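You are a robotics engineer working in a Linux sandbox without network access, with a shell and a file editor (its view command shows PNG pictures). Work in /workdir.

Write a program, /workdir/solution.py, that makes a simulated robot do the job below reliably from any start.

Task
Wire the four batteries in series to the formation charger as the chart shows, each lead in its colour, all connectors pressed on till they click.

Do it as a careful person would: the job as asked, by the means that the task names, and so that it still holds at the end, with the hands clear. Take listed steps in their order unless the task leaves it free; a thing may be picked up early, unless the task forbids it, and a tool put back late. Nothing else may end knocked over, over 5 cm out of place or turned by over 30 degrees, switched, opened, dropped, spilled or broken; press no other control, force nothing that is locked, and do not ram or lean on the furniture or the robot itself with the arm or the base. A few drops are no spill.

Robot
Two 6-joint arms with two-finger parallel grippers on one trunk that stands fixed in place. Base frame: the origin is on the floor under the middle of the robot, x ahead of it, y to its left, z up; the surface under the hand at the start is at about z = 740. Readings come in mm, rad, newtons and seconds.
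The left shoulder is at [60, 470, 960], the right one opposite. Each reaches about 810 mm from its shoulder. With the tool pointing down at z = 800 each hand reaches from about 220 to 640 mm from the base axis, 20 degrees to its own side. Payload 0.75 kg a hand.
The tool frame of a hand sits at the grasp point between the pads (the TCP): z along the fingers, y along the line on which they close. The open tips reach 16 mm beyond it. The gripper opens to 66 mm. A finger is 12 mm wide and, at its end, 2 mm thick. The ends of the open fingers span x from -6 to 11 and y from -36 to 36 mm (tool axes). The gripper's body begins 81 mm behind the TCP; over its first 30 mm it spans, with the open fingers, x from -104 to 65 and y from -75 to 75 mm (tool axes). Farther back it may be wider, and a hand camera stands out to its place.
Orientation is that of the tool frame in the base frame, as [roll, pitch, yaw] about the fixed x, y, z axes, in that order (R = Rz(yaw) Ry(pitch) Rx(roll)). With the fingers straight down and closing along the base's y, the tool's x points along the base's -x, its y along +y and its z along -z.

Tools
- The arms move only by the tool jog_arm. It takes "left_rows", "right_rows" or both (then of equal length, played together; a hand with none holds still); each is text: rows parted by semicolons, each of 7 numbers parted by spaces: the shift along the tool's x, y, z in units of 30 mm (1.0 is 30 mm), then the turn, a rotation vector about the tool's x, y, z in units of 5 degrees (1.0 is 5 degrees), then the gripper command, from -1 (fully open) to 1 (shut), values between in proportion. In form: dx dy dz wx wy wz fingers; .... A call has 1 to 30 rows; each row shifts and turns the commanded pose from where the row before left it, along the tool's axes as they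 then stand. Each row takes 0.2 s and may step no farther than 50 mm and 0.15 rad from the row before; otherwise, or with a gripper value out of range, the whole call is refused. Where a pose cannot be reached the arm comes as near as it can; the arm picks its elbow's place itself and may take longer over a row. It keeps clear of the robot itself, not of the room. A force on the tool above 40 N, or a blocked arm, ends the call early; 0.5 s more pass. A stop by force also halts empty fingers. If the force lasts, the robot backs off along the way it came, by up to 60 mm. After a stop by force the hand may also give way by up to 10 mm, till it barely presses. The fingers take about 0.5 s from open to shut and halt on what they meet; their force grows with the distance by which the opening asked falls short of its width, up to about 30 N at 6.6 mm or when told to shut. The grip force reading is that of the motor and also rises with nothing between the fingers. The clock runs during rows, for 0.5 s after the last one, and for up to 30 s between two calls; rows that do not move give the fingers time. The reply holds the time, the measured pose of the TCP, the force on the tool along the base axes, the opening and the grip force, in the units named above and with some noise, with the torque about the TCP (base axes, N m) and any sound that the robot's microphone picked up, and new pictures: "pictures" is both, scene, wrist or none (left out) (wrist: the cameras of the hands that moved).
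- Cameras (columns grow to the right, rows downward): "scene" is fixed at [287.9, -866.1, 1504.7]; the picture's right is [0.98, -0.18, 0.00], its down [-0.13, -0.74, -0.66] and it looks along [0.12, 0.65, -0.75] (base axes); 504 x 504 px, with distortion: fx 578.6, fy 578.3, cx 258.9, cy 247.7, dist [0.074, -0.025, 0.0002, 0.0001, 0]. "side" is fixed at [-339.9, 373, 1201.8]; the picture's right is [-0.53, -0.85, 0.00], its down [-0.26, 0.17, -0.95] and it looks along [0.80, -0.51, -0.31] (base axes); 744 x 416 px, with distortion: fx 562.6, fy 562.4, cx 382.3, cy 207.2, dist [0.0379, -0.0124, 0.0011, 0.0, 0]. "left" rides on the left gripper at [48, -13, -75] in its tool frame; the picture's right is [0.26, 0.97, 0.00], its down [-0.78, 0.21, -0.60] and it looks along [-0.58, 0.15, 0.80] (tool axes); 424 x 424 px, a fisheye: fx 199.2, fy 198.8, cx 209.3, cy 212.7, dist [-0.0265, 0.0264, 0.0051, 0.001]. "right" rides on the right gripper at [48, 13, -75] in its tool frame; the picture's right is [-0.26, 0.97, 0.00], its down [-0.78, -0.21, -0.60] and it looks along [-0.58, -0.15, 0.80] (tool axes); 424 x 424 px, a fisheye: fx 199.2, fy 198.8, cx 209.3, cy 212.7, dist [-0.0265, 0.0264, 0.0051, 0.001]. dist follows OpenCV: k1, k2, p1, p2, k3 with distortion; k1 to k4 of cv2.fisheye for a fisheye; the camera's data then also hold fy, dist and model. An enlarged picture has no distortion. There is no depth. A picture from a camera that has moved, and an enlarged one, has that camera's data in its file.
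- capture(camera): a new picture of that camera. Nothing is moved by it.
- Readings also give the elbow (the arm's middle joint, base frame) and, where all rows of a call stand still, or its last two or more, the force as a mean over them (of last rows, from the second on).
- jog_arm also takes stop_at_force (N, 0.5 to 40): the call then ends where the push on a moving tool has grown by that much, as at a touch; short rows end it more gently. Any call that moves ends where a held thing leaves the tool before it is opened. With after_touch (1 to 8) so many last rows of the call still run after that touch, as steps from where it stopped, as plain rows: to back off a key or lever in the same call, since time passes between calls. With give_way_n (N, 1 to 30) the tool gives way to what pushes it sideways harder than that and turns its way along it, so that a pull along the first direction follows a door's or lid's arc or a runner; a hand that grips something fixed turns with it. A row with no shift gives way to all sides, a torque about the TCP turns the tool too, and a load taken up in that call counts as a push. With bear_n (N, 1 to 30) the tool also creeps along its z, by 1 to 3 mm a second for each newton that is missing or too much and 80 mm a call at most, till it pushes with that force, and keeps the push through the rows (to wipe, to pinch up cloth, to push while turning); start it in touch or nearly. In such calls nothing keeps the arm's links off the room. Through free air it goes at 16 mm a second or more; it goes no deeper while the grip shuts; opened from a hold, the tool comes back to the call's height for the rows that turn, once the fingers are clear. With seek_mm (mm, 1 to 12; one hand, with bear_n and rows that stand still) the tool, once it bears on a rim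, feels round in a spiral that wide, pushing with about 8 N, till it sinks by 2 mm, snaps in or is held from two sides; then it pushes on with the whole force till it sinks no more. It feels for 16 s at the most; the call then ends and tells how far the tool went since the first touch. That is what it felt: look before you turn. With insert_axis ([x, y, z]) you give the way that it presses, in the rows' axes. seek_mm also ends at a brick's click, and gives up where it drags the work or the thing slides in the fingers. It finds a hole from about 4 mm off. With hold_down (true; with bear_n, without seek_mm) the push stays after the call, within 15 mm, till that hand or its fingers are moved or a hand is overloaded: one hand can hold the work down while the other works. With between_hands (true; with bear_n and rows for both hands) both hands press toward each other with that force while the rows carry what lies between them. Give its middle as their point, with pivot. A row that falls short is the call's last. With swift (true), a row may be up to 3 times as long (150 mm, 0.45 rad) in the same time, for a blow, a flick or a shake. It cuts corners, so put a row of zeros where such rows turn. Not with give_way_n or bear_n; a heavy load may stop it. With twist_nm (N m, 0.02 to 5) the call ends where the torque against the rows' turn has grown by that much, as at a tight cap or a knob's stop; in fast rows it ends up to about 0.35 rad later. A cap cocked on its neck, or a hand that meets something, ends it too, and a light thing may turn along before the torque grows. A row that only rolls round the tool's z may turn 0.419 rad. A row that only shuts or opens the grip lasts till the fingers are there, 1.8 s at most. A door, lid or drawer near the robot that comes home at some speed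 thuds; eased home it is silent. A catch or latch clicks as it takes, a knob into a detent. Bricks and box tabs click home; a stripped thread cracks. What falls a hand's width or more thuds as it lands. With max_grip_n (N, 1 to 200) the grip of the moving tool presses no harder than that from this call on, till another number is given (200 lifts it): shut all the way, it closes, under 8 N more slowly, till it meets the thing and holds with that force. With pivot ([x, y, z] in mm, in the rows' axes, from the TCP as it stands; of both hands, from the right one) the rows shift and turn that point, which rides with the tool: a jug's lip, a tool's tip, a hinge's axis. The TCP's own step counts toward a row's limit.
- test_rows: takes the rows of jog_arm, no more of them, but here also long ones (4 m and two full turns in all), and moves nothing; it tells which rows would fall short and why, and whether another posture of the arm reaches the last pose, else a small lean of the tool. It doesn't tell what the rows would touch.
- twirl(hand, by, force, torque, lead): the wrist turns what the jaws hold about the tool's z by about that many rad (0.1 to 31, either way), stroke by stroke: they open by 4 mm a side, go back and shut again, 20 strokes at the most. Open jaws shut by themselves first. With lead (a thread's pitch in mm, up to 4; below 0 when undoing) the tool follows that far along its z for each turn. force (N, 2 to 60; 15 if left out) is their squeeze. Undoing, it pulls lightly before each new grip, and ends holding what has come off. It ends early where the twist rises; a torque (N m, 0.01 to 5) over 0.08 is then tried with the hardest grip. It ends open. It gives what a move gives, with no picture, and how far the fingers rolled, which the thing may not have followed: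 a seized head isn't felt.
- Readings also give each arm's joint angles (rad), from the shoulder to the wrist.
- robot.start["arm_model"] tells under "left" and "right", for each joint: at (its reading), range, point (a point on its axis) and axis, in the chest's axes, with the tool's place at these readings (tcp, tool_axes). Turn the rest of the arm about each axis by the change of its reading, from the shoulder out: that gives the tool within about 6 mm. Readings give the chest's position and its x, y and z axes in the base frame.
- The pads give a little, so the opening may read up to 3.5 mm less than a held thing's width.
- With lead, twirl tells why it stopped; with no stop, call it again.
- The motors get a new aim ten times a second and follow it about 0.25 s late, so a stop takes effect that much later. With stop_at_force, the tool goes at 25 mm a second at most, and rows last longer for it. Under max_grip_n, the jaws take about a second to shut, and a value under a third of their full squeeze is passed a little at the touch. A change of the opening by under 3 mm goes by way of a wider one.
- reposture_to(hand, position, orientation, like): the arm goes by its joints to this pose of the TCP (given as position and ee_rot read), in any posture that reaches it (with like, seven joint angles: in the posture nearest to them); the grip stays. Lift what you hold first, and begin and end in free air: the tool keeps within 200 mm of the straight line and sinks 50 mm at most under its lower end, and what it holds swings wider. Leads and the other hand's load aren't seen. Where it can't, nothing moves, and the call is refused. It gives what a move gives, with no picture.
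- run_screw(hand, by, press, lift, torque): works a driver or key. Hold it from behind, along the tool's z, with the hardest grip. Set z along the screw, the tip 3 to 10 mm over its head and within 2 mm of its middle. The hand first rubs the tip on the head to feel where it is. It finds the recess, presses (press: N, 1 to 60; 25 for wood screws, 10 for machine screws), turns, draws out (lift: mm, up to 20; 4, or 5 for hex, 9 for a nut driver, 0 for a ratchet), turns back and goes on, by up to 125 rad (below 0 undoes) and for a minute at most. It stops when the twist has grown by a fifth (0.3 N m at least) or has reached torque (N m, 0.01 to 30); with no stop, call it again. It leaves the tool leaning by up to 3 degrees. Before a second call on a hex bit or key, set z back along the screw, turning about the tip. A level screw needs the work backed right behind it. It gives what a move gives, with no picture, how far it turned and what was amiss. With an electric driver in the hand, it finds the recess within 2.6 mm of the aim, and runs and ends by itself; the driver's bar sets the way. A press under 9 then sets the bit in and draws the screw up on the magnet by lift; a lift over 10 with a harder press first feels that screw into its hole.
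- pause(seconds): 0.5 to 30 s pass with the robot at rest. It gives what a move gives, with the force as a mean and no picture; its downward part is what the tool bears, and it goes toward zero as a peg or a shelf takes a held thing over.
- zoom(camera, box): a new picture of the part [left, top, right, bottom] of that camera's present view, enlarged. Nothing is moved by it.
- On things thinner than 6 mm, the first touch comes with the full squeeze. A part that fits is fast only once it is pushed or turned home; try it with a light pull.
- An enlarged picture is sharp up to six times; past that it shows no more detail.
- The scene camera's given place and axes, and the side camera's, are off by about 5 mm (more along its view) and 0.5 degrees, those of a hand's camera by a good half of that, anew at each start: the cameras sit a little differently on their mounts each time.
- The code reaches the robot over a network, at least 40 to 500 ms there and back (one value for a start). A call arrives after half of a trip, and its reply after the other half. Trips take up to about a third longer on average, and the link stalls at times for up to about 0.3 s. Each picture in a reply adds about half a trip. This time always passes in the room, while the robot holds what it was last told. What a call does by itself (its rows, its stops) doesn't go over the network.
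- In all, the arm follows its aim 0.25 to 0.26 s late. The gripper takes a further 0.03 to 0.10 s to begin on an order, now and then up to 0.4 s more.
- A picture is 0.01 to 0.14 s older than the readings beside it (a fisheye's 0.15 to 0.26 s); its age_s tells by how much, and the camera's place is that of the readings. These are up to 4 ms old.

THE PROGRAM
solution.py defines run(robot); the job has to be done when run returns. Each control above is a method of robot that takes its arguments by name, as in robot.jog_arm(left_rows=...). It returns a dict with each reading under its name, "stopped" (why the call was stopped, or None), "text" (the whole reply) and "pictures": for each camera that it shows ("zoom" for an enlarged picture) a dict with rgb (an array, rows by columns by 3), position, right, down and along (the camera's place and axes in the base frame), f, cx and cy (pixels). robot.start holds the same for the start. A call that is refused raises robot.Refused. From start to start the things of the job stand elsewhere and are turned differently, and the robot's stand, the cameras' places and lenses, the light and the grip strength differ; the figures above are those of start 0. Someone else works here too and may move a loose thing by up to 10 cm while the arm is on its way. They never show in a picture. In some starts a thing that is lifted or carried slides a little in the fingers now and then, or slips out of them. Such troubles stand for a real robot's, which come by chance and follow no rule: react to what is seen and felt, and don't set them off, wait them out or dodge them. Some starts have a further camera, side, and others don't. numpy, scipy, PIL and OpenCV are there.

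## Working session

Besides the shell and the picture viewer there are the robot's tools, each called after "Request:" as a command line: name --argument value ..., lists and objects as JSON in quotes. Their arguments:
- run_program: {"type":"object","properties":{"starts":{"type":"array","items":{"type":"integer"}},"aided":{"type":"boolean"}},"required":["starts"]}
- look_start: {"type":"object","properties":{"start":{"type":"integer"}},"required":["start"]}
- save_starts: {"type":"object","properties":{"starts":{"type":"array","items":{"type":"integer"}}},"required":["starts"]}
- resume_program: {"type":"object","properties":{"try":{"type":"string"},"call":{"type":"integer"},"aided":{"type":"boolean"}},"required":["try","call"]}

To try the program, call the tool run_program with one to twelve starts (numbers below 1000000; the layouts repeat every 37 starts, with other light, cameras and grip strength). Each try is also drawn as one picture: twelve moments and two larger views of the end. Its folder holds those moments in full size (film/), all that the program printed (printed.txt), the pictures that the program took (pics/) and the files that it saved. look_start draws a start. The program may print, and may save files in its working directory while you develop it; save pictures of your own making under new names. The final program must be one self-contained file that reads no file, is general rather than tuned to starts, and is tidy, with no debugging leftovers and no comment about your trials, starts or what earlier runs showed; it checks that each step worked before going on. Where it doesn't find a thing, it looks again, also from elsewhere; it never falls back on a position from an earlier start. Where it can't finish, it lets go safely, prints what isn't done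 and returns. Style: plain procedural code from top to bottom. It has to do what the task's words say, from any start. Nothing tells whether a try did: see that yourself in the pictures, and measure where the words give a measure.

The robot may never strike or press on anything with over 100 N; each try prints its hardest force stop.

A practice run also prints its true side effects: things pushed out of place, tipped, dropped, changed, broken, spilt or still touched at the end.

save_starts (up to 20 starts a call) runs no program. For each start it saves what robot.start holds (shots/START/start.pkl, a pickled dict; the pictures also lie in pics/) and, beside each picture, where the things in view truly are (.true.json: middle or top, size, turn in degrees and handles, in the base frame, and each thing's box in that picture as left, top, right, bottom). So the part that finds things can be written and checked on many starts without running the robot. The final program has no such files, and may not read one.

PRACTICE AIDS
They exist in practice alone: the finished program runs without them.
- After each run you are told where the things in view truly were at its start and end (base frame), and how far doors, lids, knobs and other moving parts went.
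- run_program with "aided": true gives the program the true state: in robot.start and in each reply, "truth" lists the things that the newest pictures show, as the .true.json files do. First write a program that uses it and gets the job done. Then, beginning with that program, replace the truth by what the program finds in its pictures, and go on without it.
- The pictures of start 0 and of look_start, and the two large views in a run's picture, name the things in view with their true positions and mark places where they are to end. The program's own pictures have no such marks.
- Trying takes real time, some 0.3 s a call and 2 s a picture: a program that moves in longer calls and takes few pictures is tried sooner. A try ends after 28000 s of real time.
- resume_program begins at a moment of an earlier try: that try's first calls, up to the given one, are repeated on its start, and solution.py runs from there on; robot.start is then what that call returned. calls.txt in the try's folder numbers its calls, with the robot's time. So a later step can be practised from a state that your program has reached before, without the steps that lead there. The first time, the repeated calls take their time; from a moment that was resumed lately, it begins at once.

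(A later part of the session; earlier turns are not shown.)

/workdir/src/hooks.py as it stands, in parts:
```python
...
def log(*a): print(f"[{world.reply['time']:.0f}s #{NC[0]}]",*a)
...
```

```bash
cd /workdir; for s in 0 10; do echo "=== $s"; cut -c1-260 runs/022_start$s/log.txt | grep -v '^      \(bla\|red\|blu\)' ; done
```

```text
=== 0
[123s #57] find_chart [216.  50.   0.] 235.0 fixture [ 429.9 -145.4] res 0.27 n 35 
[138s #69] observe black
[138s #69] rate_options 0.22+0.66 right [-149. -273.] C- lean 12 s 11.0 off 0.0 around -8  cpu 4
[162s #75] examine True (-149.4,-274.1,755.4) tilt 1 top@104 boot@54/-0 flaw 0.05 margin 64 | true [-151. -273.  756.] err [ 1.6 -1.1 -0.6] tilt 0 yaw 53.0 
[162s #75] rate_options 0.22+0.66 right [-149. -274.] C- lean 12 s 11.0 off 0.0 around -8  
[172s #79] last_look [ 0.1 -0.  -0.4] 
[181s #86] grip 0 -> 20.8 
[183s #87] pick lean 12 s 9.9 off 0.6 around -8 q [ 0.33  0.17  2.42 -0.18  0.71 -0.32] 
[208s #93] lower_on_post C- OK q [0.5  0.66 1.2  0.22 1.3  1.47] (61.6,-38.2,874.3) tilt 0 top@-4 boot@-52/-0 | true [ 62. -39. 876.] err [-0.4  0.8 -1.7] tilt 1 yaw -51.0
      (2.1,2.5,855.7)(0.2,0.9,850.3)(0.2,-0.1,844.5) END [ -0.7   0.9 830.1]   it sank and bears again, or is held fro[' [-0.2, -0.1, -5.7]']
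[214s #98] bear_down C- OK (-0.7,0.9,829.9|-0)(-0.5,1.1,830.1|5)(-0.5,1.0,830.1|8)(-0.5,1.0,828.4|14*)(-0.5,1.1,828.2)
[233s #113] observe black
[233s #113] rate_options 4.12+0.00 right [  36. -198.] D+ lean 100 s 5.5 off 0.0 around 30 MOVE 
[258s #119] examine True (35.2,-197.7,749.9) tilt 90 top@31 boot@121/59 flaw 0.09 margin 24 | true [  34. -199.  751.] err [ 1.2  1.3 -1.1] tilt 90 yaw 120.0 
[258s #119] rate_options 3.88+0.00 right [  35. -198.] D+ lean 100 s 8.0 off 0.0 around 38 MOVE 
[265s #123] last_look [-0.7 -0.2  0.2] 
[275s #131] grip 0 -> 20.8 
[276s #132] pick lean 100 s 6.5 off 1.2 around 37 q [0.22 0.43 1.96 0.26 0.63 2.65] 
[276s #132] resting_poses (17.0,-225.0,753.0) tilt 90 top@-75 boot@15/53 
[288s #135] resume lead [-56.  33.  12. -29.  34. -86.] q [ 0.39  0.47  1.86 -0.17  0.81 -1.27] 
[292s #137] resume lead [-63.  26.  29. -25.  14. -85.] q [ 0.4   0.5   1.85 -0.17  0.8  -1.25] 
[296s #139] resume lead [-58.  27.  33. -24.  17. -98.] q [ 0.39  0.5   1.86 -0.17  0.79 -1.24] 
[300s #142] set_down done 
[314s #154] observe black
[314s #154] rate_options 5.22+0.00 right [  39. -186.] D+ lean 90 s 5.5 off 0.0 around 38 MOVE 
[340s #160] examine True (38.8,-185.1,749.0) tilt 91 top@-171 boot@-81/43 flaw 0.10 margin 29 | true [  37. -187.  751.] err [ 1.8  1.9 -2. ] tilt 90 yaw -81.0 
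[340s #160] rate_options 6.55+0.00 right [  39. -185.] D+ lean 90 s 8.0 off 0.0 around 30 MOVE 
[349s #164] last_look [ 0.  -0.6  0.4] 
[358s #171] grip 0 -> 21.1 
[359s #172] pick lean 90 s 7.5 off 0.2 around 30 q [ 0.18  0.57  1.73  0.41  0.86 -0.26] 
[359s #172] resting_poses (117.0,-225.0,753.0) tilt 90 top@-90 boot@0/60 
[369s #176] resume lead [-91.   2.  -4. -34.   2. -54.] q [ 0.22  0.76  1.4   0.06  1.02 -1.39] 
[373s #179] set_down done 
[387s #191] observe black
[387s #191] rate_options 1.69+0.00 right [ 104. -208.] D+ lean -51 s 30.2 off 0.0 around -142  
[413s #197] examine True (104.7,-207.2,749.7) tilt 94 top@-135 boot@-53/62 flaw 0.12 margin 19 | true [ 102. -209.  751.] err [ 2.7  1.8 -1.3] tilt 90 yaw -47.0 
[413s #197] rate_options 2.19+0.00 right [ 105. -207.] D+ lean -51 s 30.2 off 0.0 around -150  
[423s #201] last_look [-0.  -0.4 -0.1] 
[429s #205] grip 0 -> 20.5 
[431s #206] pick lean -51 s 29.4 off 0.3 around -150 q [0.04 0.53 2.06 1.7  0.45 0.83] 
[461s #217] lower_on_post D+ OK q [ 0.99  0.95  0.84 -0.89  1.59  1.88] (64.7,34.7,877.5) tilt 2 top@168 boot@105/-1 | true [ 65.  33. 872.] err [-0.3  1.7  5.5] tilt 5 yaw 101.0
      (0.4,-0.8,854.9)(0.2,1.3,850.0)(-0.4,2.7,845.7)(-0.6,2.1,846.1)(-1.0,-1.7,846.6)(-0.4,-1.3,844.2)(-0.5,-1.4,844.3) END [  2.1  -0.8 836.4]   it sank and bears again, or is held fro[' [0.8, 2.0, -7.6]']
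[463s #219] bear_down D+ OK (1.7,-0.6,836.2|-0*)(1.7,-0.5,836.2)
[486s #234] observe black
[486s #234] rate_options 0.15+0.35 right [  61. -276.] B+ lean 0 s 11.0 off 0.0 around -158  cpu 5
[511s #240] examine True (62.0,-275.3,754.3) tilt 1 top@-159 boot@92/0 flaw 0.05 margin 63 | true [  59. -277.  756.] err [ 3.   1.7 -1.7] tilt 0 yaw 89.0 
[511s #240] rate_options 0.15+0.35 right [  62. -275.] B+ lean 0 s 11.0 off 0.0 around -158  cpu 5
[528s #245] last_look [-0.6 -0.3 -0.5] 
[539s #255] grip 0 -> 20.8 
[541s #256] pick lean -0 s 10.0 off 0.4 around -157 q [ 0.11  0.54  1.74 -0.01  0.84  1.26] 
[556s #262] lower_on_post B+ OK q [ 0.75  0.34  1.72 -0.02  1.07 -0.43] (-58.8,-41.3,877.1) tilt 1 top@149 boot@-135/-0 | true [-58. -42. 878.] err [-0.8  0.7 -0.9] tilt 2 yaw -135.0
      (0.7,-0.1,853.6)(0.3,1.2,849.8)(0.0,0.8,847.3) END [ -0.6   0.6 834. ]   it sank and bears again, or is held fro[' [-2.5, -2.0, -7.6]']
[562s #267] bear_down B+ FAILED (-0.6,0.8,834.0|1)(-0.5,0.6,833.9|1)(-0.5,0.5,834.0|8)(-0.5,0.4,833.2|10)(-0.6,0.7,833.1)
[576s #278] bear_down B+ OK (0.6,0.6,861.0|6)(0.3,-0.6,860.6|9)(-0.3,-0.7,856.6|16*)(-0.3,-0.3,856.6)
[578s #279] press_top B+ OK (1.3,-1.1,897.8|2)(0.3,1.3,885.9)(0.1,0.1,876.8)(0.5,0.5,867.8)(0.5,0.4,867.7|6)(0.1,-0.9,867.3|9)(-0.4,-0.9,863.3|16*)(-0.4,-0.6,863.3)(-1.6,-1.4,906.3)
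[593s #291] observe black
[593s #291] rate_options 1.23+0.00 right [ -80. -245.] A- lean -51 s 30.2 off 0.0 around 158  
[610s #297] examine True (-79.8,-244.6,750.5) tilt 89 top@-31 boot@-123/65 flaw 0.12 margin 60 | true [ -82. -245.  751.] err [ 2.2  0.4 -0.5] tilt 90 yaw -123.0 
[610s #297] rate_options 1.20+0.00 right [ -80. -245.] A- lean -51 s 30.2 off 0.0 around 158  
[620s #301] last_look [-0.5 -0.1 -0.2] 
[627s #306] grip 0 -> 20.5 
[629s #307] pick lean -51 s 29.5 off 0.4 around 158 q [-0.01  0.59  1.85  0.37  1.28  0.32] 
[654s #315] lower_on_post A- OK q [ 1.18  0.69  1.3  -0.82  1.58  2.16] (-55.8,35.0,882.0) tilt 2 top@-167 boot@158/-1 | true [-55.  35. 881.] err [-0.8 -0.   1. ] tilt 2 yaw 157.0
      (1.4,1.3,853.8)(0.2,-0.1,850.7)(-0.5,1.8,847.9)(-0.5,-0.5,844.4) END [  0.4  -1.1 831.2] CLICK  it sank and bears again, or is held fro[' [1.1, -0.1, -6.5]']
[673s #330] observe black
[673s #330] rate_options 0.03+0.31 right [  75. -415.] C+ lean 0 s 11.0 off 0.0 around 158  cpu 4
[691s #336] examine True (77.1,-414.6,754.0) tilt 0 top@-174 boot@-161/-0 flaw 0.06 margin 77 | true [  74. -415.  756.] err [ 3.1  0.4 -2. ] tilt 0 yaw -162.0 
[691s #336] rate_options 0.02+0.31 right [  77. -415.] C+ lean 0 s 11.0 off 0.0 around 158  cpu 4
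[702s #340] last_look [-0.4  0.3 -0.6] 
[712s #348] grip 0 -> 20.5 
[713s #349] pick lean -0 s 9.8 off 0.0 around 158 q [-0.19  0.61  1.62 -0.01  0.89 -0.14] 
[733s #359] lower_on_post C+ OK q [ 0.43  0.51  1.41 -0.01  1.2  -0.22] (66.4,-124.8,882.5) tilt 1 top@173 boot@-120/-0 | true [  66. -126.  885.] err [ 0.4  1.2 -2.5] tilt 1 yaw -123.0
      (2.2,-0.7,854.8)(0.8,0.4,850.8)(-1.3,-0.4,843.5)(-1.3,-0.5,843.5)(-1.3,-1.1,845.4)(1.8,1.2,845.8)(-0.2,-0.5,845.9) END [  1.1   1.8 833. ]   it sank and bears again, or is held fro[' [-2.5, 0.2, -7.2]']
[738s #364] bear_down C+ FAILED (0.8,1.8,832.9|-1)(1.0,1.9,833.1|3)(1.0,1.8,833.0|8)(1.0,1.7,832.0|11)(0.9,1.8,832.1)
[757s #379] bear_down C+ OK (1.1,0.8,860.6|4)(0.2,0.3,860.5|5)(-0.3,0.2,860.5|9)(0.3,-0.1,856.1|17*)(1.4,0.5,856.6)
[759s #380] press_top C+ OK (-0.5,-0.6,899.9|2)(1.0,0.9,883.5)(-0.9,0.4,877.0)(-1.1,0.4,876.0)(-0.5,-1.1,874.6)(0.6,-0.3,874.3)(1.3,1.1,867.1)(1.1,0.9,867.0|4)(0.2,0.3,866.9|5)(-0.2,0.2,866.9|9)(0.4,-0.1,862.5|17*)(1.5,0.6,863.0)(2.1,0.2,909.4)
[771s #392] observe black
[771s #392] rate_options 1.85+0.00 right [ -40. -268.] B- lean 51 s 30.2 off 0.0 around -112  
[786s #398] examine True (-40.1,-267.8,749.8) tilt 90 top@-139 boot@131/-21 flaw 0.10 margin 52 | true [ -42. -268.  751.] err [ 1.9  0.2 -1.2] tilt 90 yaw 130.0 
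[786s #398] rate_options 2.03+0.00 right [ -40. -268.] B- lean 57 s 30.2 off 0.0 around -112  
[798s #403] last_look [ 0.4 -0.4  0.3] 
[810s #413] grip 0 -> 20.5 
[812s #414] pick lean 57 s 29.4 off 0.6 around -113 q [-0.12  0.22  2.53  1.62  0.42 -2.35] 
[825s #420] lower_on_post B- OK q [ 0.99  0.52  1.73 -0.79  1.58 -0.69] (-58.7,-124.1,875.9) tilt 1 top@-151 boot@-134/-1 | true [ -58. -126.  876.] err [-0.7  1.9 -0.1] tilt 5 yaw -144.0
      (1.2,-0.5,854.0)(1.1,0.5,850.1)(-0.4,0.7,845.3) END [ -1.    2.7 835.2]   it sank and bears again, or is held fro[' [-0.6, 1.8, -8.1]']
[831s #425] bear_down B- OK (-0.8,2.7,835.2|1)(-0.8,2.5,835.1|10)(-1.0,2.4,834.4|13)(-0.9,2.1,830.7|12*)(-0.8,2.4,830.5)
[856s #439] observe blue
[856s #439] rate_options 0.84+0.32 left [ 42. 330.] charger- lean 12 s 30.2 off 0.0 around 68  
[874s #445] examine True (41.8,330.4,756.1) tilt 1 top@86 boot@14/-0 flaw 0.09 margin 7 | true [ 42. 330. 756.] err [-0.2  0.4  0.1] tilt 0 yaw 15.0 
[874s #445] rate_options 0.84+0.32 left [ 42. 330.] charger- lean 12 s 30.2 off 0.0 around 68  
[883s #449] last_look [-0.1 -1.  -0.4] 
[891s #455] grip 0 -> 20.5 
[892s #456] pick lean 12 s 29.7 off 0.1 around 67 q [0.52 0.64 1.51 0.25 0.94 1.81] 
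[912s #463] lower_on_post charger- OK q [0.71 0.73 0.98 0.09 1.25 2.65] (62.2,220.7,878.8) tilt 0 top@-122 boot@46/0 | true [ 62. 221. 879.] err [ 0.2 -0.3 -0.2] tilt 1 yaw 45.0
      (1.2,-1.4,853.9)(-1.0,0.7,847.5)(2.1,-1.6,846.4)(-1.0,0.0,845.8) END [  1.4  -3.6 830. ] CLICK  it sank and bears again, or is held fro[' [0.8, -1.3, -6.6]']
[929s #476] observe blue
[929s #476] rate_options 1.30+0.00 left [ 69. 377.] D- lean 44 s 30.2 off 0.0 around -105  
[945s #482] examine True (68.1,376.4,750.8) tilt 90 top@51 boot@-39/-16 flaw 0.08 margin 39 | true [ 68. 377. 751.] err [ 0.1 -0.6 -0.2] tilt 90 yaw -39.0 
[945s #482] rate_options 1.31+0.00 left [ 68. 376.] D- lean 44 s 30.2 off 0.0 around -105  
[956s #487] last_look [-0.1 -0.1  0.2] 
[968s #497] grip 0 -> 20.5 
[970s #498] pick lean 44 s 30.9 off 1.6 around -105 q [ 0.2   1.01  1.05  0.69  1.55 -2.22] 
[1004s #509] lower_on_post D- FAILED q [ 1.05  0.91  0.86 -0.79  1.09 -1.78] (67.1,125.2,877.5) tilt 1 top@-168 boot@-74/0 | true [ 68. 125. 878.] err [-0.9  0.2 -0.5] tilt 2 yaw -77.0
      (0.6,0.8,854.0)(-0.4,0.6,847.8)(1.2,0.6,849.2)(-0.1,-0.5,846.9)(11.7,-3.7,840.0)(11.5,-2.5,843.5)(12.4,-2.5,850.4)(11.9,-1.9,856.6) END [ 11.9  -1.9 856.6]  None[' [10.6, 2.9, -5.1]']
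[1006s #511] look_in_hand lean 60 s 29.5 off 2.2 around -104 mouth moved [-4.  -0.  -6.5] now (99.2,121.1,883.6) tilt 19 top@-71 boot@-99/-17 | true [ 99. 121. 886.] err [ 0.2  0.1 -2.4] tilt 21 yaw -102.0 
[1037s #521] lower_on_post D- FAILED q [ 1.11  0.89  1.06 -1.17  1.   -1.43] (63.0,124.1,876.2) tilt 0 top@104 boot@-75/0 | true [ 63. 124. 878.] err [-0.   0.1 -1.8] tilt 2 yaw -78.0
      (0.8,1.3,856.2)(-1.2,0.5,849.5)(-0.7,-0.3,847.8)(4.2,0.6,839.2)(8.0,2.6,846.7)(8.5,2.9,853.5)(8.2,2.7,860.9) END [  8.2   2.7 860.9]  None[' [-1.1, 2.0, -2.4]']
[1039s #523] look_in_hand lean 57 s 27.9 off 3.5 around -104 mouth moved [ 2.8 -0.   1.3] now (144.9,157.8,887.8) tilt 19 top@4 boot@-82/-1 | true [145. 158. 891.] err [-0.1 -0.2 -3.2] tilt 19 yaw -84.0 
[1054s #529] lower_on_post D- OK q [ 1.11  0.9   1.03 -1.11  1.03 -1.48] (59.5,123.2,871.0) tilt 1 top@-115 boot@-75/-0 | true [ 59. 123. 874.] err [ 0.5  0.2 -3. ] tilt 3 yaw -77.0
      (-0.8,-0.1,853.2)(0.0,-1.3,849.5)(0.6,-0.6,848.3) END [  0.9  -0.8 832.6]   it sank and bears again, or is held fro[' [-3.9, 3.8, -7.9]']
[1060s #534] bear_down D- OK (0.8,-0.7,832.9|2)(0.8,-0.8,832.8|7)(0.9,-0.7,831.5|11)(0.5,-0.9,827.0|12*)(0.5,-0.5,827.2)
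[1080s #547] observe red
[1080s #547] rate_options 4.13+2.71 left [ 86. 331.] charger+ lean 100 s 5.5 off 0.0 around -30 MOVE 
[1096s #553] examine True (86.7,330.9,752.3) tilt 84 top@-155 boot@108/51 flaw 0.04 margin 4 | true [ 86. 331. 753.] err [ 0.7 -0.1 -0.7] tilt 83 yaw 105.0 
[1096s #553] rate_options 4.07+2.71 left [ 87. 331.] charger+ lean 100 s 5.5 off 0.0 around -30 MOVE 
[1105s #557] last_look [-0.7  0.3 -0.2] 
[1117s #566] pick FAILED 
[1130s #576] observe red
[1130s #576] rate_options 4.32+2.71 left [ 87. 331.] charger+ lean -100 s 5.5 off 0.0 around 158 MOVE cpu 4
[1148s #582] examine True (86.4,331.2,752.8) tilt 84 top@-155 boot@107/52 flaw 0.08 margin 15 | true [ 86. 331. 753.] err [ 0.4  0.2 -0.2] tilt 83 yaw 105.0 
[1148s #582] rate_options 4.24+2.71 left [ 86. 331.] charger+ lean -112 s 8.0 off 0.0 around 158 MOVE 
[1156s #586] last_look [-0.  -0.2 -0.7] 
[1168s #596] grip 0 -> 20.8 
[1170s #597] pick lean -113 s 8.0 off 1.1 around 158 q [ 0.35  0.98  1.01  0.55  1.37 -2.55] 
[1170s #597] resting_poses (67.0,425.0,753.7) tilt 93 top@45 boot@-39/68 
[1187s #604] set_down done 
[1215s #623] observe red
[1215s #623] rate_options 2.26+2.76 left [ 86. 414.] charger+ lean -70 s 30.2 off 0.0 around 135  
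[1236s #630] examine True (85.4,414.4,750.4) tilt 91 top@0 boot@-89/52 flaw 0.04 margin 68 | true [ 85. 414. 751.] err [ 0.4  0.4 -0.6] tilt 90 yaw -90.0 
[1236s #630] rate_options 2.24+2.76 left [ 85. 414.] charger+ lean -70 s 30.2 off 0.0 around 142  
[1246s #634] last_look [-0.2  0.3 -0.3] 
[1257s #644] grip 0 -> 20.8 
[1259s #645] pick lean -69 s 29.3 off 1.5 around 143 q [0.36 1.06 0.78 0.11 1.66 0.35] 
[1284s #652] lower_on_post charger+ OK q [ 1.29  0.89  1.15 -1.09  1.72  2.16] (-57.5,220.2,881.5) tilt 1 top@159 boot@-105/0 | true [-57. 220. 881.] err [-0.5  0.2  0.5] tilt 2 yaw -105.0
      (0.1,3.2,853.0)(-0.1,0.4,849.2)(0.5,-2.9,844.9)(-0.6,0.7,847.8) END [  1.3   0.3 830.5] CLICK  it sank and bears again, or is held fro[' [0.8, 0.0, -7.0]']
[1319s #674] observe red
[1319s #674] rate_options inf+0.00 left [117. 214.] A+ lean 0 s 5.5 off 0.0 around -0  
[1341s #681] examine True (116.7,213.8,771.8) tilt 92 top@-177 boot@109/83 flaw 0.78 margin 16 | true [117. 214. 773.] err [-0.3 -0.2 -1.2] tilt 92 yaw 108.0 
[1341s #681] rate_options 6.87+0.00 left [117. 214.] A+ lean -100 s 11.0 off 0.0 around -158 MOVE 
[1350s #685] last_look [-0.1 -0.3 -0.5] 
[1361s #694] grip 0 -> 21.1 
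[1362s #695] pick lean -100 s 9.4 off 0.6 around -157 q [ 0.51  1.11  0.67  0.53  1.25 -2.71] 
[1362s #695] resting_poses (-63.0,415.0,753.0) tilt 90 top@15 boot@105/67 
[1378s #700] resume lead [-66.  25.  11. -29.  12.  51.] q [ 0.69  0.39  2.16 -0.25  0.49  1.15] 
[1384s #703] set_down done 
[1396s #713] observe red
[1396s #713] rate_options 3.28+0.00 left [-54. 379.] A+ lean -70 s 8.0 off 0.0 around -173  
[1410s #719] examine True (-54.8,379.4,751.6) tilt 91 top@-20 boot@66/68 flaw 0.06 margin 18 | true [-55. 379. 751.] err [0.2 0.4 0.6] tilt 90 yaw 69.0 
[1410s #719] rate_options 3.25+0.00 left [-55. 379.] A+ lean -70 s 8.0 off 0.0 around -173  
[1422s #724] last_look [-1.9  1.6 -0.6] 
[1432s #732] pick FAILED 
[1447s #742] observe red
[1447s #742] rate_options 4.67+0.00 left [-59. 370.] A+ lean -80 s 30.2 off 0.0 around 158  
[1464s #748] examine True (-59.0,370.7,751.2) tilt 91 top@-33 boot@40/86 flaw 0.05 margin 27 | true [-59. 370. 751.] err [-0.   0.7  0.2] tilt 90 yaw 55.0 
[1464s #748] rate_options 4.52+0.00 left [-59. 371.] A+ lean -80 s 30.2 off 0.0 around 165  
[1472s #752] last_look [-0.1  0.2 -0.4] 
[1481s #759] grip 0 -> 20.5 
[1482s #760] pick lean -81 s 30.7 off 0.9 around 164 q [ 0.5   0.61  1.67  0.36  1.11 -0.3 ] 
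[1510s #768] lower_on_post A+ OK q [ 1.38  0.93  1.22 -1.46  1.43  2.13] (-63.3,124.4,875.4) tilt 0 top@-75 boot@-157/-0 | true [-63. 124. 873.] err [-0.3  0.4  2.4] tilt 1 yaw -152.0
      (-0.5,2.0,849.5)(-0.0,-0.6,849.1)(-0.0,-2.5,847.9)(0.0,1.4,846.7) END [ -1.6   0.4 833.2] CLICK  it sank and bears again, or is held fro[' [-1.7, 0.9, -6.4]']
plugged ['C-', 'D+', 'B+', 'A-', 'C+', 'B-', 'charger-', 'D-', 'charger+', 'A+']
[1519s #772] END 10 plugged; cpu 265
=== 10
[145s #58] find_chart [264. -10.   0.] 235.0 fixture [473.1 -94.1] res 0.36 n 35 
[163s #70] observe black
[163s #70] rate_options 0.20+0.60 right [-152. -274.] C- lean 12 s 11.0 off 0.0 around -8  cpu 5
[193s #76] examine True (-152.2,-273.1,755.6) tilt 1 top@82 boot@14/-0 flaw 0.05 margin 84 | true [-151. -273.  756.] err [-1.2 -0.1 -0.4] tilt 0 yaw 13.0 
[193s #76] rate_options 0.20+0.60 right [-152. -273.] C- lean 12 s 11.0 off 0.0 around -8  
[204s #80] last_look [ 0.1  0.3 -0.3] 
[218s #90] grip 0 -> 21.1 
[220s #91] pick lean 12 s 10.2 off 1.3 around -8 q [0.34 0.31 2.19 0.03 0.83 0.22] 
[240s #99] lower_on_post C- OK q [0.54 0.93 0.68 0.21 1.5  1.7 ] (62.8,-38.0,881.0) tilt 0 top@-116 boot@-59/-0 | true [ 62. -38. 882.] err [ 0.8 -0.  -1. ] tilt 1 yaw -60.0
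      (0.2,3.0,854.3)(-2.7,-0.7,847.8)(2.8,2.2,845.5)(-1.9,-0.7,844.2)(-0.0,-0.5,844.1) END [  0.9   0.1 828.9] CLICK  it sank and bears again, or is held fro[' [0.0, 0.0, -7.0]']
[246s #103] resume lead [ -4.  33. -78.   3.  43.   8.] q [0.54 0.96 0.44 0.14 1.71 1.78] 
[265s #115] observe black
[265s #115] rate_options 1.54+0.00 right [  63. -198.] D+ lean -51 s 30.2 off 0.0 around 105  
[292s #121] examine True (63.2,-198.6,750.5) tilt 91 top@-85 boot@-175/18 flaw 0.18 margin 54 | true [  64. -199.  751.] err [-0.8  0.4 -0.5] tilt 90 yaw -176.0 
[292s #121] rate_options 1.58+0.00 right [  63. -199.] D+ lean -51 s 30.2 off 0.0 around 105  
[303s #125] last_look [ 0.  -0.3 -0. ] 
[313s #132] grip 0 -> 20.5 
[315s #133] pick lean -51 s 29.8 off 0.2 around 105 q [0.06 0.84 1.37 0.77 1.16 1.16] 
[338s #140] lower_on_post D+ OK q [ 0.5   0.73  1.25  1.02  0.84 -1.53] (62.3,35.6,874.3) tilt 0 top@6 boot@-22/-0 | true [ 61.  36. 875.] err [ 1.3 -0.4 -0.7] tilt 2 yaw -22.0
      (0.9,-0.2,855.0)(-1.4,-0.5,848.1)(0.3,0.3,848.0) END [  2.9   4.5 834.3]   it sank and bears again, or is held fro[' [-1.6, -0.1, -8.7]']
[345s #145] bear_down D+ OK (2.0,2.7,834.3|1)(2.0,2.4,834.3|6)(1.6,1.9,833.7|10)(1.3,0.2,829.4|11*)(1.3,0.2,829.2)
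[373s #160] observe black
[373s #160] rate_options 0.18+0.35 right [  63. -285.] B+ lean 0 s 11.0 off 0.0 around -158  cpu 7
[403s #166] resume lead [ -1. -24.  56.  -1. -21.   8.] q [ 0.46  1.16  0.45 -0.5   1.97 -2.37] 
[403s #167] examine True (62.7,-285.3,755.6) tilt 0 top@171 boot@66/0 flaw 0.05 margin 16 | true [  64. -284.  756.] err [-1.3 -1.3 -0.4] tilt 0 yaw 64.0 
[403s #167] rate_options 0.18+0.35 right [  63. -285.] B+ lean 0 s 11.0 off 0.0 around -158  cpu 5
[421s #172] last_look [ 0.4 -0.2 -0.3] 
[436s #182] grip 0 -> 20.9 
[437s #183] pick lean -1 s 8.7 off 1.4 around -158 q [ 0.19  0.68  1.47 -0.02  0.98  1.8 ] 
[461s #189] lower_on_post B+ OK q [ 0.76  0.56  1.37  0.01  1.21 -0.43] (-60.9,-37.2,875.7) tilt 0 top@-16 boot@-134/0 | true [-62. -38. 877.] err [ 1.1  0.8 -1.3] tilt 1 yaw -134.0
      (0.3,0.3,852.7)(1.4,1.0,849.5)(-1.1,0.4,847.2) END [  1.    0.7 829.7] CLICK  it sank and bears again, or is held fro[' [0.3, 0.2, -6.0]']
[484s #204] observe black
[484s #204] rate_options 1.12+0.00 right [ -67. -256.] A- lean 44 s 14.0 off 0.0 around -150  
[503s #210] examine True (-67.0,-255.6,750.8) tilt 90 top@-21 boot@67/76 flaw 0.09 margin 19 | true [ -66. -256.  751.] err [-1.   0.4 -0.2] tilt 90 yaw 68.0 
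[503s #210] rate_options 0.57+0.00 right [ -67. -256.] A- lean 44 s 14.0 off 0.0 around 15  
[521s #215] last_look [-0.3 -0.2  0.3] 
[531s #222] grip 0 -> 20.9 
[533s #223] pick lean 45 s 14.7 off 0.2 around 15 q [ 0.13  0.83  1.43  0.37  1.61 -2.77] 
[567s #232] lower_on_post A- FAILED q [ 1.14  0.64  1.43 -0.9   1.11 -1.31] (-59.7,33.3,877.2) tilt 1 top@165 boot@151/-1 | true [-57.  32. 879.] err [-2.7  1.3 -1.8] tilt 10 yaw 148.0
      (1.1,-1.3,852.8)(-0.9,0.8,850.2)(0.6,0.3,847.0)(-6.3,-3.9,841.9)(-6.5,-4.3,850.6)(-5.9,-3.2,857.7) END [ -5.9  -3.2 857.7]  None[' [-1.0, -9.8, -1.3]']
[571s #234] look_in_hand lean 41 s 11.9 off 2.8 around 15 mouth moved [ 4.5 -0.   0.2] now (-134.0,30.3,830.7) tilt 19 top@-15 boot@151/18 | true [-134.   29.  829.] err [-0.   1.3  1.7] tilt 20 yaw 149.0 
[585s #240] lower_on_post A- OK q [ 1.12  0.58  1.49 -0.84  0.99 -1.44] (-62.7,38.5,877.5) tilt 0 top@-84 boot@158/0 | true [-62.  38. 877.] err [-0.7  0.5  0.5] tilt 2 yaw 156.0
      (-0.2,1.5,852.7)(-0.5,0.5,847.2)(-0.2,0.2,847.2) END [  0.2   0.5 836.8]   it sank and bears again, or is held fro[' [-0.4, -1.0, -5.3]']
[592s #245] bear_down A- OK (-0.1,0.4,836.8|-2)(0.1,0.4,836.7|7)(-0.1,0.4,835.5|10)(-0.4,0.5,831.4|11*)(-0.4,0.7,831.2)
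[618s #260] observe black
[618s #260] rate_options 0.06+0.24 right [  52. -341.] C+ lean 0 s 11.0 off 0.0 around 158  cpu 5
[637s #266] examine True (51.6,-340.5,755.4) tilt 0 top@146 boot@-88/0 flaw 0.07 margin 41 | true [  53. -340.  756.] err [-1.4 -0.5 -0.6] tilt 0 yaw -87.0 
[637s #266] rate_options 0.06+0.24 right [  52. -341.] C+ lean 0 s 11.0 off 0.0 around 158  cpu 5
[651s #270] last_look [-0.2 -0.1 -0.2] 
[662s #278] grip 0 -> 21.1 
[664s #279] pick lean -0 s 11.1 off 0.2 around 157 q [ 0.08  0.63  1.55 -0.    0.94 -1.13] 
[681s #285] lower_on_post C+ OK q [ 0.49  0.73  1.03 -0.01  1.38 -0.29] (58.0,-125.2,877.2) tilt 1 top@89 boot@-112/1 | true [  59. -124.  879.] err [-1.  -1.2 -1.8] tilt 1 yaw -110.0
      (1.9,-1.8,854.5)(2.3,0.2,848.7)(-0.6,-0.2,847.2) END [ -0.1  -1.4 833.1]   it sank and bears again, or is held fro[' [-1.8, -2.1, -8.4]']
[688s #290] bear_down C+ FAILED (-0.2,-1.3,833.2|0)(-0.1,-1.4,833.3|3)(-0.1,-1.4,833.2|9)(-0.1,-1.4,832.2|12)(-0.2,-1.2,832.2)
[704s #300] bear_down C+ OK (-1.2,-2.0,858.1|9)(-2.1,-1.9,854.7|12*)(-2.3,-1.9,854.9)
[706s #301] press_top C+ OK (2.0,-0.1,900.6|2)(-0.2,0.9,883.2)(-0.2,0.8,878.0)(-0.8,-1.2,866.8)(-1.0,-1.8,865.9|9)(-1.8,-1.7,862.5|12*)(-2.1,-1.7,862.7)(-3.2,-1.9,904.5)
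[722s #313] observe black
[722s #313] rate_options 1.71+0.00 right [ -74. -266.] B- lean 51 s 30.2 off 0.0 around -67  
[739s #319] examine True (-73.5,-265.6,750.4) tilt 90 top@158 boot@68/26 flaw 0.09 margin 48 | true [ -73. -266.  751.] err [-0.5  0.4 -0.6] tilt 90 yaw 68.0 
[739s #319] rate_options 1.70+0.00 right [ -74. -266.] B- lean 51 s 30.2 off 0.0 around -60  
[752s #323] last_look [0.2 0.3 0.2] 
[761s #328] grip 0 -> 20.5 
[762s #329] pick lean 51 s 29.4 off 0.9 around -60 q [ 0.69  0.35  2.4  -1.46  0.63  2.38] 
[784s #335] lower_on_post B- OK q [0.23 0.41 1.85 1.01 1.18 0.95] (-60.2,-120.4,877.7) tilt 2 top@-145 boot@-14/1 | true [ -61. -121.  877.] err [0.8 0.6 0.7] tilt 1 yaw -11.0
      (-2.0,-0.8,852.9)(0.9,0.1,849.4)(0.4,-0.1,845.5) END [  1.   -1.4 832. ] CLICK  it sank and bears again, or is held fro[' [-0.3, -2.2, -5.7]']
[810s #349] observe blue
[810s #349] rate_options 0.19+0.68 left [-142.  372.] charger- lean 0 s 11.0 off 0.0 around 15  
[834s #355] examine True (-143.0,370.8,752.6) tilt 1 top@-8 boot@-3/-1 flaw 0.05 margin 51 | true [-141.  371.  756.] err [-2.  -0.2 -3.4] tilt 0 yaw -4.0 
[834s #355] rate_options 0.24+0.68 left [-143.  371.] charger- lean 0 s 11.0 off 0.0 around 172  
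[849s #360] last_look [-0.  -1.6  0.3] 
[864s #370] grip 0 -> 20.7 
[865s #371] pick lean 0 s 9.3 off 0.1 around 173 q [ 0.63  0.31  2.17  0.03  0.67 -2.71] 
[882s #377] lower_on_post charger- OK q [ 0.63  0.97  0.59 -0.    1.58 -1.97] (63.0,222.1,876.5) tilt 0 top@-151 boot@39/0 | true [ 63. 222. 880.] err [-0.   0.1 -3.5] tilt 1 yaw 39.0
      (1.4,-2.1,856.1)(0.1,1.0,846.2)(0.2,0.1,845.9) END [ -0.9   0.1 826.1] CLICK  it sank and bears again, or is held fro[' [0.0, 0.1, -5.9]']
[902s #389] observe blue
[902s #389] rate_options 2.03+0.00 left [ 78. 405.] D- lean -63 s 30.2 off 0.0 around -135  
[918s #395] examine True (78.0,405.4,747.8) tilt 90 top@30 boot@120/37 flaw 0.06 margin 28 | true [ 79. 405. 751.] err [-1.   0.4 -3.2] tilt 90 yaw 120.0 
[918s #395] rate_options 3.16+0.00 left [ 78. 405.] D- lean -70 s 30.2 off 0.0 around -128  
[929s #399] last_look [-1.1  0.6  0.6] 
[940s #406] grip 0 -> 20.5 
[942s #407] pick lean -70 s 30.2 off 0.9 around -128 q [0.19 1.02 0.86 0.24 1.53 0.68] 
[969s #414] lower_on_post D- OK q [ 0.85  0.64  1.65 -2.4   0.48  2.56] (61.4,123.9,878.3) tilt 1 top@-146 boot@98/0 | true [ 62. 124. 879.] err [-0.6 -0.1 -0.7] tilt 3 yaw 100.0
      (-1.6,1.7,854.6)(-0.5,-0.3,850.8)(-0.3,0.7,844.9) END [ -1.4   0.  829.1] CLICK  it sank and bears again, or is held fro[' [-2.0, 1.6, -7.5]']
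[993s #427] observe red
[993s #427] rate_options 0.23+0.50 left [-152.  317.] charger+ lean 0 s 11.0 off 0.0 around -22  cpu 4
[1017s #433] examine True (-152.2,314.6,755.2) tilt 1 top@-131 boot@8/1 flaw 0.24 margin 6 | true [-151.  317.  756.] err [-1.2 -2.4 -0.8] tilt 0 yaw 4.0 
[1017s #433] rate_options 0.23+0.50 left [-152.  315.] charger+ lean 0 s 11.0 off 0.0 around -165  cpu 4
[1032s #437] last_look [ 0.1 -0.5 -0.6] 
[1044s #445] grip 0 -> 20.7 
[1046s #446] pick lean -0 s 10.0 off 1.1 around -165 q [ 0.78  0.36  2.08  0.01  0.7  -1.99] 
[1062s #452] lower_on_post charger+ OK q [ 0.79  0.54  1.37 -0.    1.23 -1.02] (-63.6,221.0,879.5) tilt 0 top@-134 boot@61/0 | true [-63. 221. 881.] err [-0.6 -0.  -1.5] tilt 0 yaw 58.0
      (2.0,-1.1,854.3)(-0.4,-0.7,849.4)(-0.2,-1.0,847.9) END [ -0.5  -0.4 833.5]   it sank and bears again, or is held fro[' [-2.2, 2.7, -7.5]']
[1069s #457] bear_down charger+ FAILED (-0.6,-0.2,833.5|-1)(-0.6,-0.4,833.5|4)(-0.6,-0.5,833.4|8)(-0.6,-0.3,833.1|10)(-0.6,-0.2,833.8)
[1085s #467] bear_down charger+ OK (0.6,1.6,856.2|11)(-0.0,1.6,854.3|16*)(0.6,0.7,854.4)
[1086s #468] press_top charger+ OK (0.4,-0.5,898.9|2)(0.6,-0.4,884.4)(-0.4,0.2,876.9)(2.7,-0.2,865.1)(0.5,0.5,862.9|11)(-0.1,0.4,860.9|16*)(0.5,-0.5,861.0)(1.8,-1.7,902.2)
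[1101s #478] observe red
[1101s #478] rate_options 1.29+0.00 left [ 42. 376.] A+ lean 51 s 30.2 off 0.0 around 23  
[1118s #484] examine True (42.3,375.7,749.2) tilt 90 top@100 boot@-170/56 flaw 0.04 margin 63 | true [ 43. 376. 751.] err [-0.7 -0.3 -1.8] tilt 90 yaw -170.0 
[1118s #484] rate_options 1.56+0.00 left [ 42. 376.] A+ lean 51 s 30.2 off 0.0 around 38  
[1126s #488] last_look [ 0.4 -0.7  0.7] 
[1134s #493] grip 0 -> 20.5 
[1136s #494] pick lean 51 s 28.9 off 0.0 around 37 q [ 0.11  0.65  1.72  0.93  0.86 -1.91] 
[1159s #502] lower_on_post A+ OK q [ 1.19  0.91  0.91 -0.89  1.52 -1.28] (-56.5,123.7,880.5) tilt 1 top@172 boot@173/-1 | true [-54. 124. 882.] err [-2.5 -0.3 -1.5] tilt 1 yaw 173.0
      (0.8,-0.9,855.9)(-0.2,-0.9,849.1)(-0.8,1.4,844.3)(-0.1,0.5,845.1) END [ -1.8  -0.9 834.2]   it sank and bears again, or is held fro[' [-4.7, 1.0, -7.8]']
[1165s #507] bear_down A+ OK (-2.0,-0.9,834.0|4)(-2.0,-1.0,833.9|6)(-2.1,-1.1,830.4|10)(-2.1,-1.3,828.8|12*)(-2.2,-0.9,829.5)
plugged ['C-', 'D+', 'B+', 'A-', 'C+', 'B-', 'charger-', 'D-', 'charger+', 'A+']
[1176s #511] END 10 plugged; cpu 179
```

```bash
cd /workdir; ls -la --time-style=full-iso runs/022_start*/log.txt; cat > lg.sh <<'E'
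#!/bin/bash
# compact log: lg.sh run start [from] [to]
awk -v a=${3:-0} -v b=${4:-99999} '/^\[[0-9]+s/{t=substr($1,2)+0} t>=a&&t<=b' runs/$1_start$2/log.txt | sed -e 's/it sank and bears again, or is held fro/sank/' -e 's/ off 0.0//' -e 's/ cpu [0-9]*$//'
E
chmod +x lg.sh; for s in 2 8 9; do echo "=== $s"; ./lg.sh 022 $s | grep -E 'FAILED|!!|MOVE|plugged|False|gone|inf|Trace' | cut -c1-200; done
```

```text
-rw-r--r-- 1 agent agent 20450 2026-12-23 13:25:14.964748306 +0000 runs/022_start0/log.txt
-rw-r--r-- 1 agent agent 38444 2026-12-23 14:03:04.552646381 +0000 runs/022_start1/log.txt
-rw-r--r-- 1 agent agent 13906 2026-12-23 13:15:12.908775344 +0000 runs/022_start10/log.txt
-rw-r--r-- 1 agent agent 27151 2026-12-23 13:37:22.052715653 +0000 runs/022_start2/log.txt
-rw-r--r-- 1 agent agent 29148 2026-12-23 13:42:48.504700993 +0000 runs/022_start3/log.txt
-rw-r--r-- 1 agent agent 41914 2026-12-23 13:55:24.508667041 +0000 runs/022_start5/log.txt
-rw-r--r-- 1 agent agent 20080 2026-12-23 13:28:17.688740100 +0000 runs/022_start8/log.txt
-rw-r--r-- 1 agent agent 17811 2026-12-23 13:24:37.892749971 +0000 runs/022_start9/log.txt
=== 2
[231s #101] bear_down C- FAILED (-0.0,-0.4,833.1|-1)(-0.0,-0.5,833.2|3)(0.1,-0.5,833.1|7)(-0.3,-0.7,832.3|11)(-0.5,-0.6,832.3)
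[341s #155] bear_down D+ FAILED (-0.6,-0.7,833.8|-0)(-0.5,-0.7,833.7|5)(-0.1,-0.7,833.4|9)(-0.2,-0.8,833.4|7)(-0.3,-0.7,833.5)
[524s #244] pick FAILED 
      bla (-45.6,-253.4,752.6) tilt 95 top@31 boot@-64/-41 flaw 0.46 -> (array([-62., -36.]), 25.9, False)
[569s #266] last_look gone 
[574s #269] pick FAILED 
      bla (-48.7,-263.6,750.1) tilt 90 top@-154 boot@116/-8 flaw 0.27 -> (array([-62., -36.]), 27.6, False)
[639s #301] pick FAILED 
[702s #333] pick FAILED 
[769s #366] pick FAILED 
[836s #397] pick FAILED 
[922s #440] bear_down A- FAILED (-0.0,-1.8,836.3|2)(0.1,-1.8,836.4|5)(0.1,-1.6,836.1|9)(-0.1,-1.8,835.5|11)(-0.1,-1.8,835.6)
[1022s #496] bear_down B- FAILED (0.7,-0.6,833.5|-2)(0.7,-0.6,833.3|9)(0.8,-0.6,832.3|11)(0.7,-0.6,829.9|11)(0.5,-0.4,829.8)
[1114s #549] bear_down C+ FAILED (1.4,0.3,830.6|-0)(1.6,0.4,830.6|3)(1.6,0.4,830.5|6)(1.5,0.4,830.5|9)(1.4,0.5,830.6)
      blu (16.3,375.5,752.2) tilt 85 top@-2 boot@95/57 flaw 0.14 -> (array([ 62., 220.]), 99.0, False)
[1284s #638] pick FAILED 
[1299s #648] rate_options 3.78+0.00 left [ 10. 375.] D- lean 100 s 8.0 around 23 MOVE 
[1317s #654] rate_options 3.77+0.00 left [ 11. 376.] D- lean 100 s 8.0 around 23 MOVE 
[1371s #685] rate_options 4.37+0.00 left [136. 385.] D- lean 112 s 11.0 around -22 MOVE 
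[1393s #691] rate_options 4.37+0.00 left [136. 385.] D- lean 100 s 8.0 around -22 MOVE 
      blu (-8.4,390.4,753.9) tilt 102 top@80 boot@30/72 flaw 0.06 -> (array([ 62., 220.]), 99.0, False)
[1516s #754] lower_on_post D- FAILED q [ 1.11  0.94  0.98 -1.07  1.02 -1.51] (57.9,122.3,877.3) tilt 0 top@-69 boot@165/0 | true [ 64. 122. 864.] err [-6.1  0.3 13.3] tilt 9 yaw 164.0
[1551s #766] lower_on_post D- FAILED q [ 0.97  0.72  1.25 -0.57  0.58 -2.29] (57.4,122.2,871.2) tilt 0 top@-114 boot@142/0 | true [ 59. 121. 869.] err [-1.6  1.2  2.2] tilt 4 yaw 141.0
[1584s #777] lower_on_post D- FAILED q [ 1.08  0.87  1.02 -0.87  0.96 -1.72] (55.9,122.6,871.2) tilt 2 top@-36 boot@164/2 | true [ 57. 122. 870.] err [-1.1  0.6  1.2] tilt 8 yaw 165.0
[1609s #791] bear_down D- FAILED (-1.1,0.1,836.4|0)(-1.0,-0.0,836.3|5)(-0.1,-0.6,835.3|10)(-0.2,-0.5,835.4|7)(-0.3,-0.6,837.3)
[1632s #808] bear_down D- FAILED (3.9,-4.6,859.1|12)(3.4,-4.5,858.9|16)(2.9,-3.9,858.5|21)(3.5,-4.3,857.7|28)(2.1,-0.1,856.5|30)(2.8,-0.2,856.8|31)(3.5,-0.2,858.0)
[1634s #809] press_top D- FAILED (6.0,2.7,903.9|-1)(-2.5,-6.8,887.6)(1.5,-0.0,875.1)(0.7,0.8,875.2)(2.6,-2.1,880.1)(1.4,0.5,879.4)(-0.3,-2.3,871.6)(-0.6,-2.0,871.4|12)(-1.0,-2.0,871.2|16)(-1.5,-1.4,87
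[1644s #818] !! jog_arm stopped in row 3 (left hand): the force on the tool passed its limit at 40 N (the readings are from after the stop); the commanded pose is now the measured one None
[1647s #819] bear_down D- FAILED (5.9,-3.7,858.6|5)(4.7,-3.1,858.1|10)(5.2,-2.5,857.2|18)(5.6,-1.9,856.9|22)(4.8,-1.9,857.1|26)(8.1,-6.6,868.8)
[1648s #820] press_top D- FAILED (0.2,-0.1,900.9|2)(0.6,-1.4,884.3)(1.6,-0.4,876.2)(2.7,-2.9,871.5)(1.5,-1.1,870.9|5)(0.3,-0.5,870.4|10)(0.9,0.1,869.5|18)(1.3,0.6,869.3|22)(0.5,0.6,869.5|26)(3.6,-3.8,
[1965s #990] bear_down charger+ FAILED (0.8,-0.5,833.0|1)(0.8,-0.5,833.0|4)(0.9,-0.5,833.0|10)(0.8,-0.5,832.9|12)(0.7,-0.5,833.0)
[2024s #1024] last_look gone 
[2030s #1027] pick FAILED 
[2099s #1064] bear_down A+ FAILED (1.6,-0.5,834.4|-2)(1.7,-0.6,834.3|4)(1.9,-0.7,834.3|11)(1.8,-0.5,833.9|14)(1.7,-0.5,833.9)
plugged ['C-', 'D+', 'B+', 'A-', 'B-', 'C+', 'charger-', 'charger+', 'A+']
[2124s #1077] END 9 plugged;
=== 8
      bla (38.2,-179.3,753.1) tilt 96 top@-137 boot@134/7 flaw 0.29 -> (array([ 62., -36.]), 84.0, False)
[313s #133] lower_on_post D+ FAILED q [ 0.92  0.78  1.02 -0.21  0.75 -2.79] (61.9,37.2,879.3) tilt 1 top@-157 boot@-74/-0 | true [ 60.  33. 880.] err [ 1.9  4.2 -0.7] tilt 20 yaw -162.0
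[358s #154] rate_options 4.87+0.00 right [209. -89.] D+ lean -112 s 11.0 around 30 MOVE 
[442s #182] lower_on_post D+ FAILED q [ 1.14  0.94  0.99 -1.24  1.01 -1.42] (58.6,37.3,874.8) tilt 1 top@115 boot@-163/-0 | true [ 60.  37. 877.] err [-1.4  0.3 -2.2] tilt 2 yaw 178.0
[568s #242] bear_down B+ FAILED (-0.6,-0.6,833.6|-1)(-0.6,-0.6,833.7|-2)(-0.5,-0.6,833.7|7)(-0.4,-0.6,832.9|10)(-0.7,-0.5,833.0)
[775s #340] bear_down C+ FAILED (0.3,1.1,833.8|0)(0.2,0.9,833.7|3)(0.4,0.9,833.8|7)(0.5,0.9,832.8|10)(0.2,1.1,832.8)
      bla (55.2,-218.2,756.4) tilt 5 top@-127 boot@40/4 flaw 0.21 -> (array([  62., -124.]), 99.0, False) 
[876s #393] bear_down B- FAILED (-2.5,2.2,831.9|-3)(-2.4,2.2,831.9|6)(-2.3,2.2,831.4|11)(-2.3,2.1,831.2|14)(-2.5,2.3,831.1)
[978s #446] bear_down charger- FAILED (-0.7,-0.3,834.7|0)(-0.7,-0.2,834.6|3)(-0.6,-0.2,834.2|8)(-0.7,-0.2,833.5|11)(-0.9,-0.5,835.7)
[1069s #494] bear_down D- FAILED (-0.8,0.1,836.1|3)(-0.6,0.1,835.4|9)(-0.4,0.0,835.0|12)(-0.4,-0.0,834.8|16)(-0.6,-0.1,835.2)
[1091s #509] !! jog_arm stopped in row 3 (left hand): the force on the tool passed its limit at 40 N (the readings are from after the stop); the commanded pose is now the measured one None
[1093s #510] bear_down D- FAILED (-5.5,-1.7,866.0|7)(-6.4,-1.2,866.0|10)(-6.3,-1.1,865.3|18)(-6.4,-1.0,865.3|19)(-7.1,-0.4,865.8|26)(-5.8,-1.8,868.5)
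[1095s #511] press_top D- FAILED (1.2,-0.6,900.6|-1)(-0.1,-0.2,882.5)(-1.0,0.3,875.6)(-0.9,0.3,875.0)(1.2,-1.3,878.4)(0.1,0.1,878.0)(0.3,-1.2,867.1)(0.2,-1.0,867.3|7)(-0.7,-0.5,867.3|10)(-0.6,-0.4,866
[1110s #522] bear_down D- FAILED (-5.9,-1.0,865.8|6)(-5.6,-0.9,865.2|13)(-5.6,-1.0,865.1|18)(-5.5,-0.9,864.9|23)(-6.5,-0.4,864.8|23)(-6.0,-0.3,864.2|30)(-5.2,-1.4,866.2)
[1111s #523] press_top D- FAILED (2.4,-0.7,903.6|2)(-0.3,0.8,882.5)(-0.4,0.1,876.5)(0.7,-1.2,866.8)(-0.2,-1.0,867.2|6)(0.1,-0.9,866.5|13)(0.2,-1.0,866.4|18)(0.3,-0.9,866.2|23)(-0.8,-0.3,866.1|23)(-0.3
[1661s #793] rate_options 4.56+0.00 left [-50. 335.] A+ lean 100 s 8.0 around 112 MOVE 
[1680s #799] rate_options 4.05+0.00 left [-51. 336.] A+ lean 90 s 8.0 around 112 MOVE 
plugged ['C-', 'D+', 'B+', 'A-', 'C+', 'B-', 'charger-', 'charger+', 'A+']
[1797s #857] END 9 plugged;
=== 9
      bla (43.1,-209.7,750.5) tilt 90 top@59 boot@149/2 flaw 0.17 -> (array([ 62., -36.]), 38.4, False)
[277s #127] rate_options 3.74+0.00 right [  43. -210.] D+ lean 90 s 8.0 around 98 MOVE 
[309s #133] rate_options 3.77+0.00 right [  43. -210.] D+ lean 90 s 5.5 around 82 MOVE 
[336s #147] !! jog_arm stopped in row 4 (right hand): the force on the tool passed its limit at 40 N (the readings are from after the stop); the commanded pose is now the measured one None
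[338s #147] carry FAILED w 20.8 
[338s #148] !! jog_arm stopped in row 5 (right hand): the arm was blocked (hand on something outside); the commanded pose is now the measured one None
[339s #148] carry FAILED w 20.6 
[532s #233] bear_down B+ FAILED (1.1,1.8,833.5|8)(1.2,1.7,832.5|11)(1.2,1.7,832.4|11)(1.2,1.7,832.0|14)(1.1,1.8,832.1)
      red (235.7,436.0,751.3) tilt 12 top@-160 boot@93/4 flaw 0.77 -> (array([181., 410.]), 99.0, False)
      red (181.2,409.9,753.2) tilt 12 top@-156 boot@-76/-2 flaw 0.78 -> (array([236., 436.]), 99.0, False)
[887s #414] bear_down charger- FAILED (-0.7,-0.7,832.7|0)(-0.6,-0.8,832.9|1)(-0.8,-0.6,832.8|7)(-0.8,-0.8,832.6|11)(0.4,-1.9,837.8)
[903s #427] bear_down charger- FAILED (-0.9,-0.4,857.6|1)(-8.2,-0.2,840.4|5)(-10.0,-0.0,838.2)
[905s #428] press_top charger- FAILED (-1.7,-3.9,894.2|-0)(-2.1,-2.2,884.9)(2.1,-0.2,882.7)(2.9,-2.6,880.2)(-1.1,-1.0,874.7)(0.0,-2.1,875.0)(1.4,-0.5,868.5)(-1.0,0.6,864.6|1)(-8.2,0.7,847.4|5)(-10.0,0
[918s #438] bear_down charger- FAILED (-1.5,2.3,853.6|2)(-8.4,-1.2,840.3|3)(-8.7,-2.0,840.5)
[919s #439] press_top charger- FAILED (0.2,0.1,897.1|-2)(1.6,-3.0,893.8)(0.8,-2.3,878.3)(-1.0,0.1,872.9)(0.5,-1.8,873.2)(1.6,-3.6,879.3)(-1.1,-1.1,866.8)(-1.6,3.3,860.6|2)(-8.3,-0.3,847.3|3)(-8.6,-1.1
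      red (234.5,435.3,756.3) tilt 6 top@-157 boot@100/1 flaw 0.74 -> (array([182., 411.]), 99.0, False)
      red (182.0,410.5,752.6) tilt 11 top@-152 boot@-78/-3 flaw 0.86 -> (array([235., 435.]), 99.0, False)
      red (235.0,435.9,752.7) tilt 13 top@-159 boot@95/4 flaw 0.92 -> (array([182., 410.]), 99.0, False)
      red (181.6,410.0,751.9) tilt 13 top@-155 boot@-75/-2 flaw 0.96 -> (array([235., 436.]), 99.0, False)
      red (234.9,435.9,754.0) tilt 9 top@-161 boot@96/2 flaw 0.84 -> (array([181., 410.]), 99.0, False)
      red (181.5,410.1,753.4) tilt 10 top@-158 boot@-77/-2 flaw 0.89 -> (array([235., 436.]), 99.0, False)
      blu (55.8,193.3,836.9) tilt 103 top@39 boot@-51/-3 flaw 1.17 -> (array([ 62., 220.]), 99.0, False)
      red (234.3,435.7,754.2) tilt 10 top@-164 boot@96/2 flaw 0.92 -> (array([182., 410.]), 99.0, False)
      red (181.5,410.1,753.0) tilt 11 top@-159 boot@-77/-2 flaw 0.92 -> (array([234., 436.]), 99.0, False)
[1273s #620] rate_options 3.84+0.00 right [ 56. 193.] D- lean -112 s 8.0 around 128 MOVE 
      red (236.7,435.8,750.8) tilt 7 top@-158 boot@95/2 flaw 0.76 -> (array([182., 410.]), 99.0, False)
      red (181.9,409.9,752.7) tilt 11 top@-163 boot@-79/-1 flaw 0.77 -> (array([237., 436.]), 99.0, False)
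[1429s #696] bear_down charger+ FAILED (-0.6,-2.4,834.3|0)(-0.6,-2.2,834.4|2)(-0.8,-2.5,833.8|10)(-0.9,-2.3,833.6|6)(-0.7,-2.3,833.6)
plugged ['C-', 'D+', 'B+', 'A-', 'C+', 'B-', 'charger-', 'D-', 'charger+', 'A+']
[1532s #749] END 10 plugged;
```

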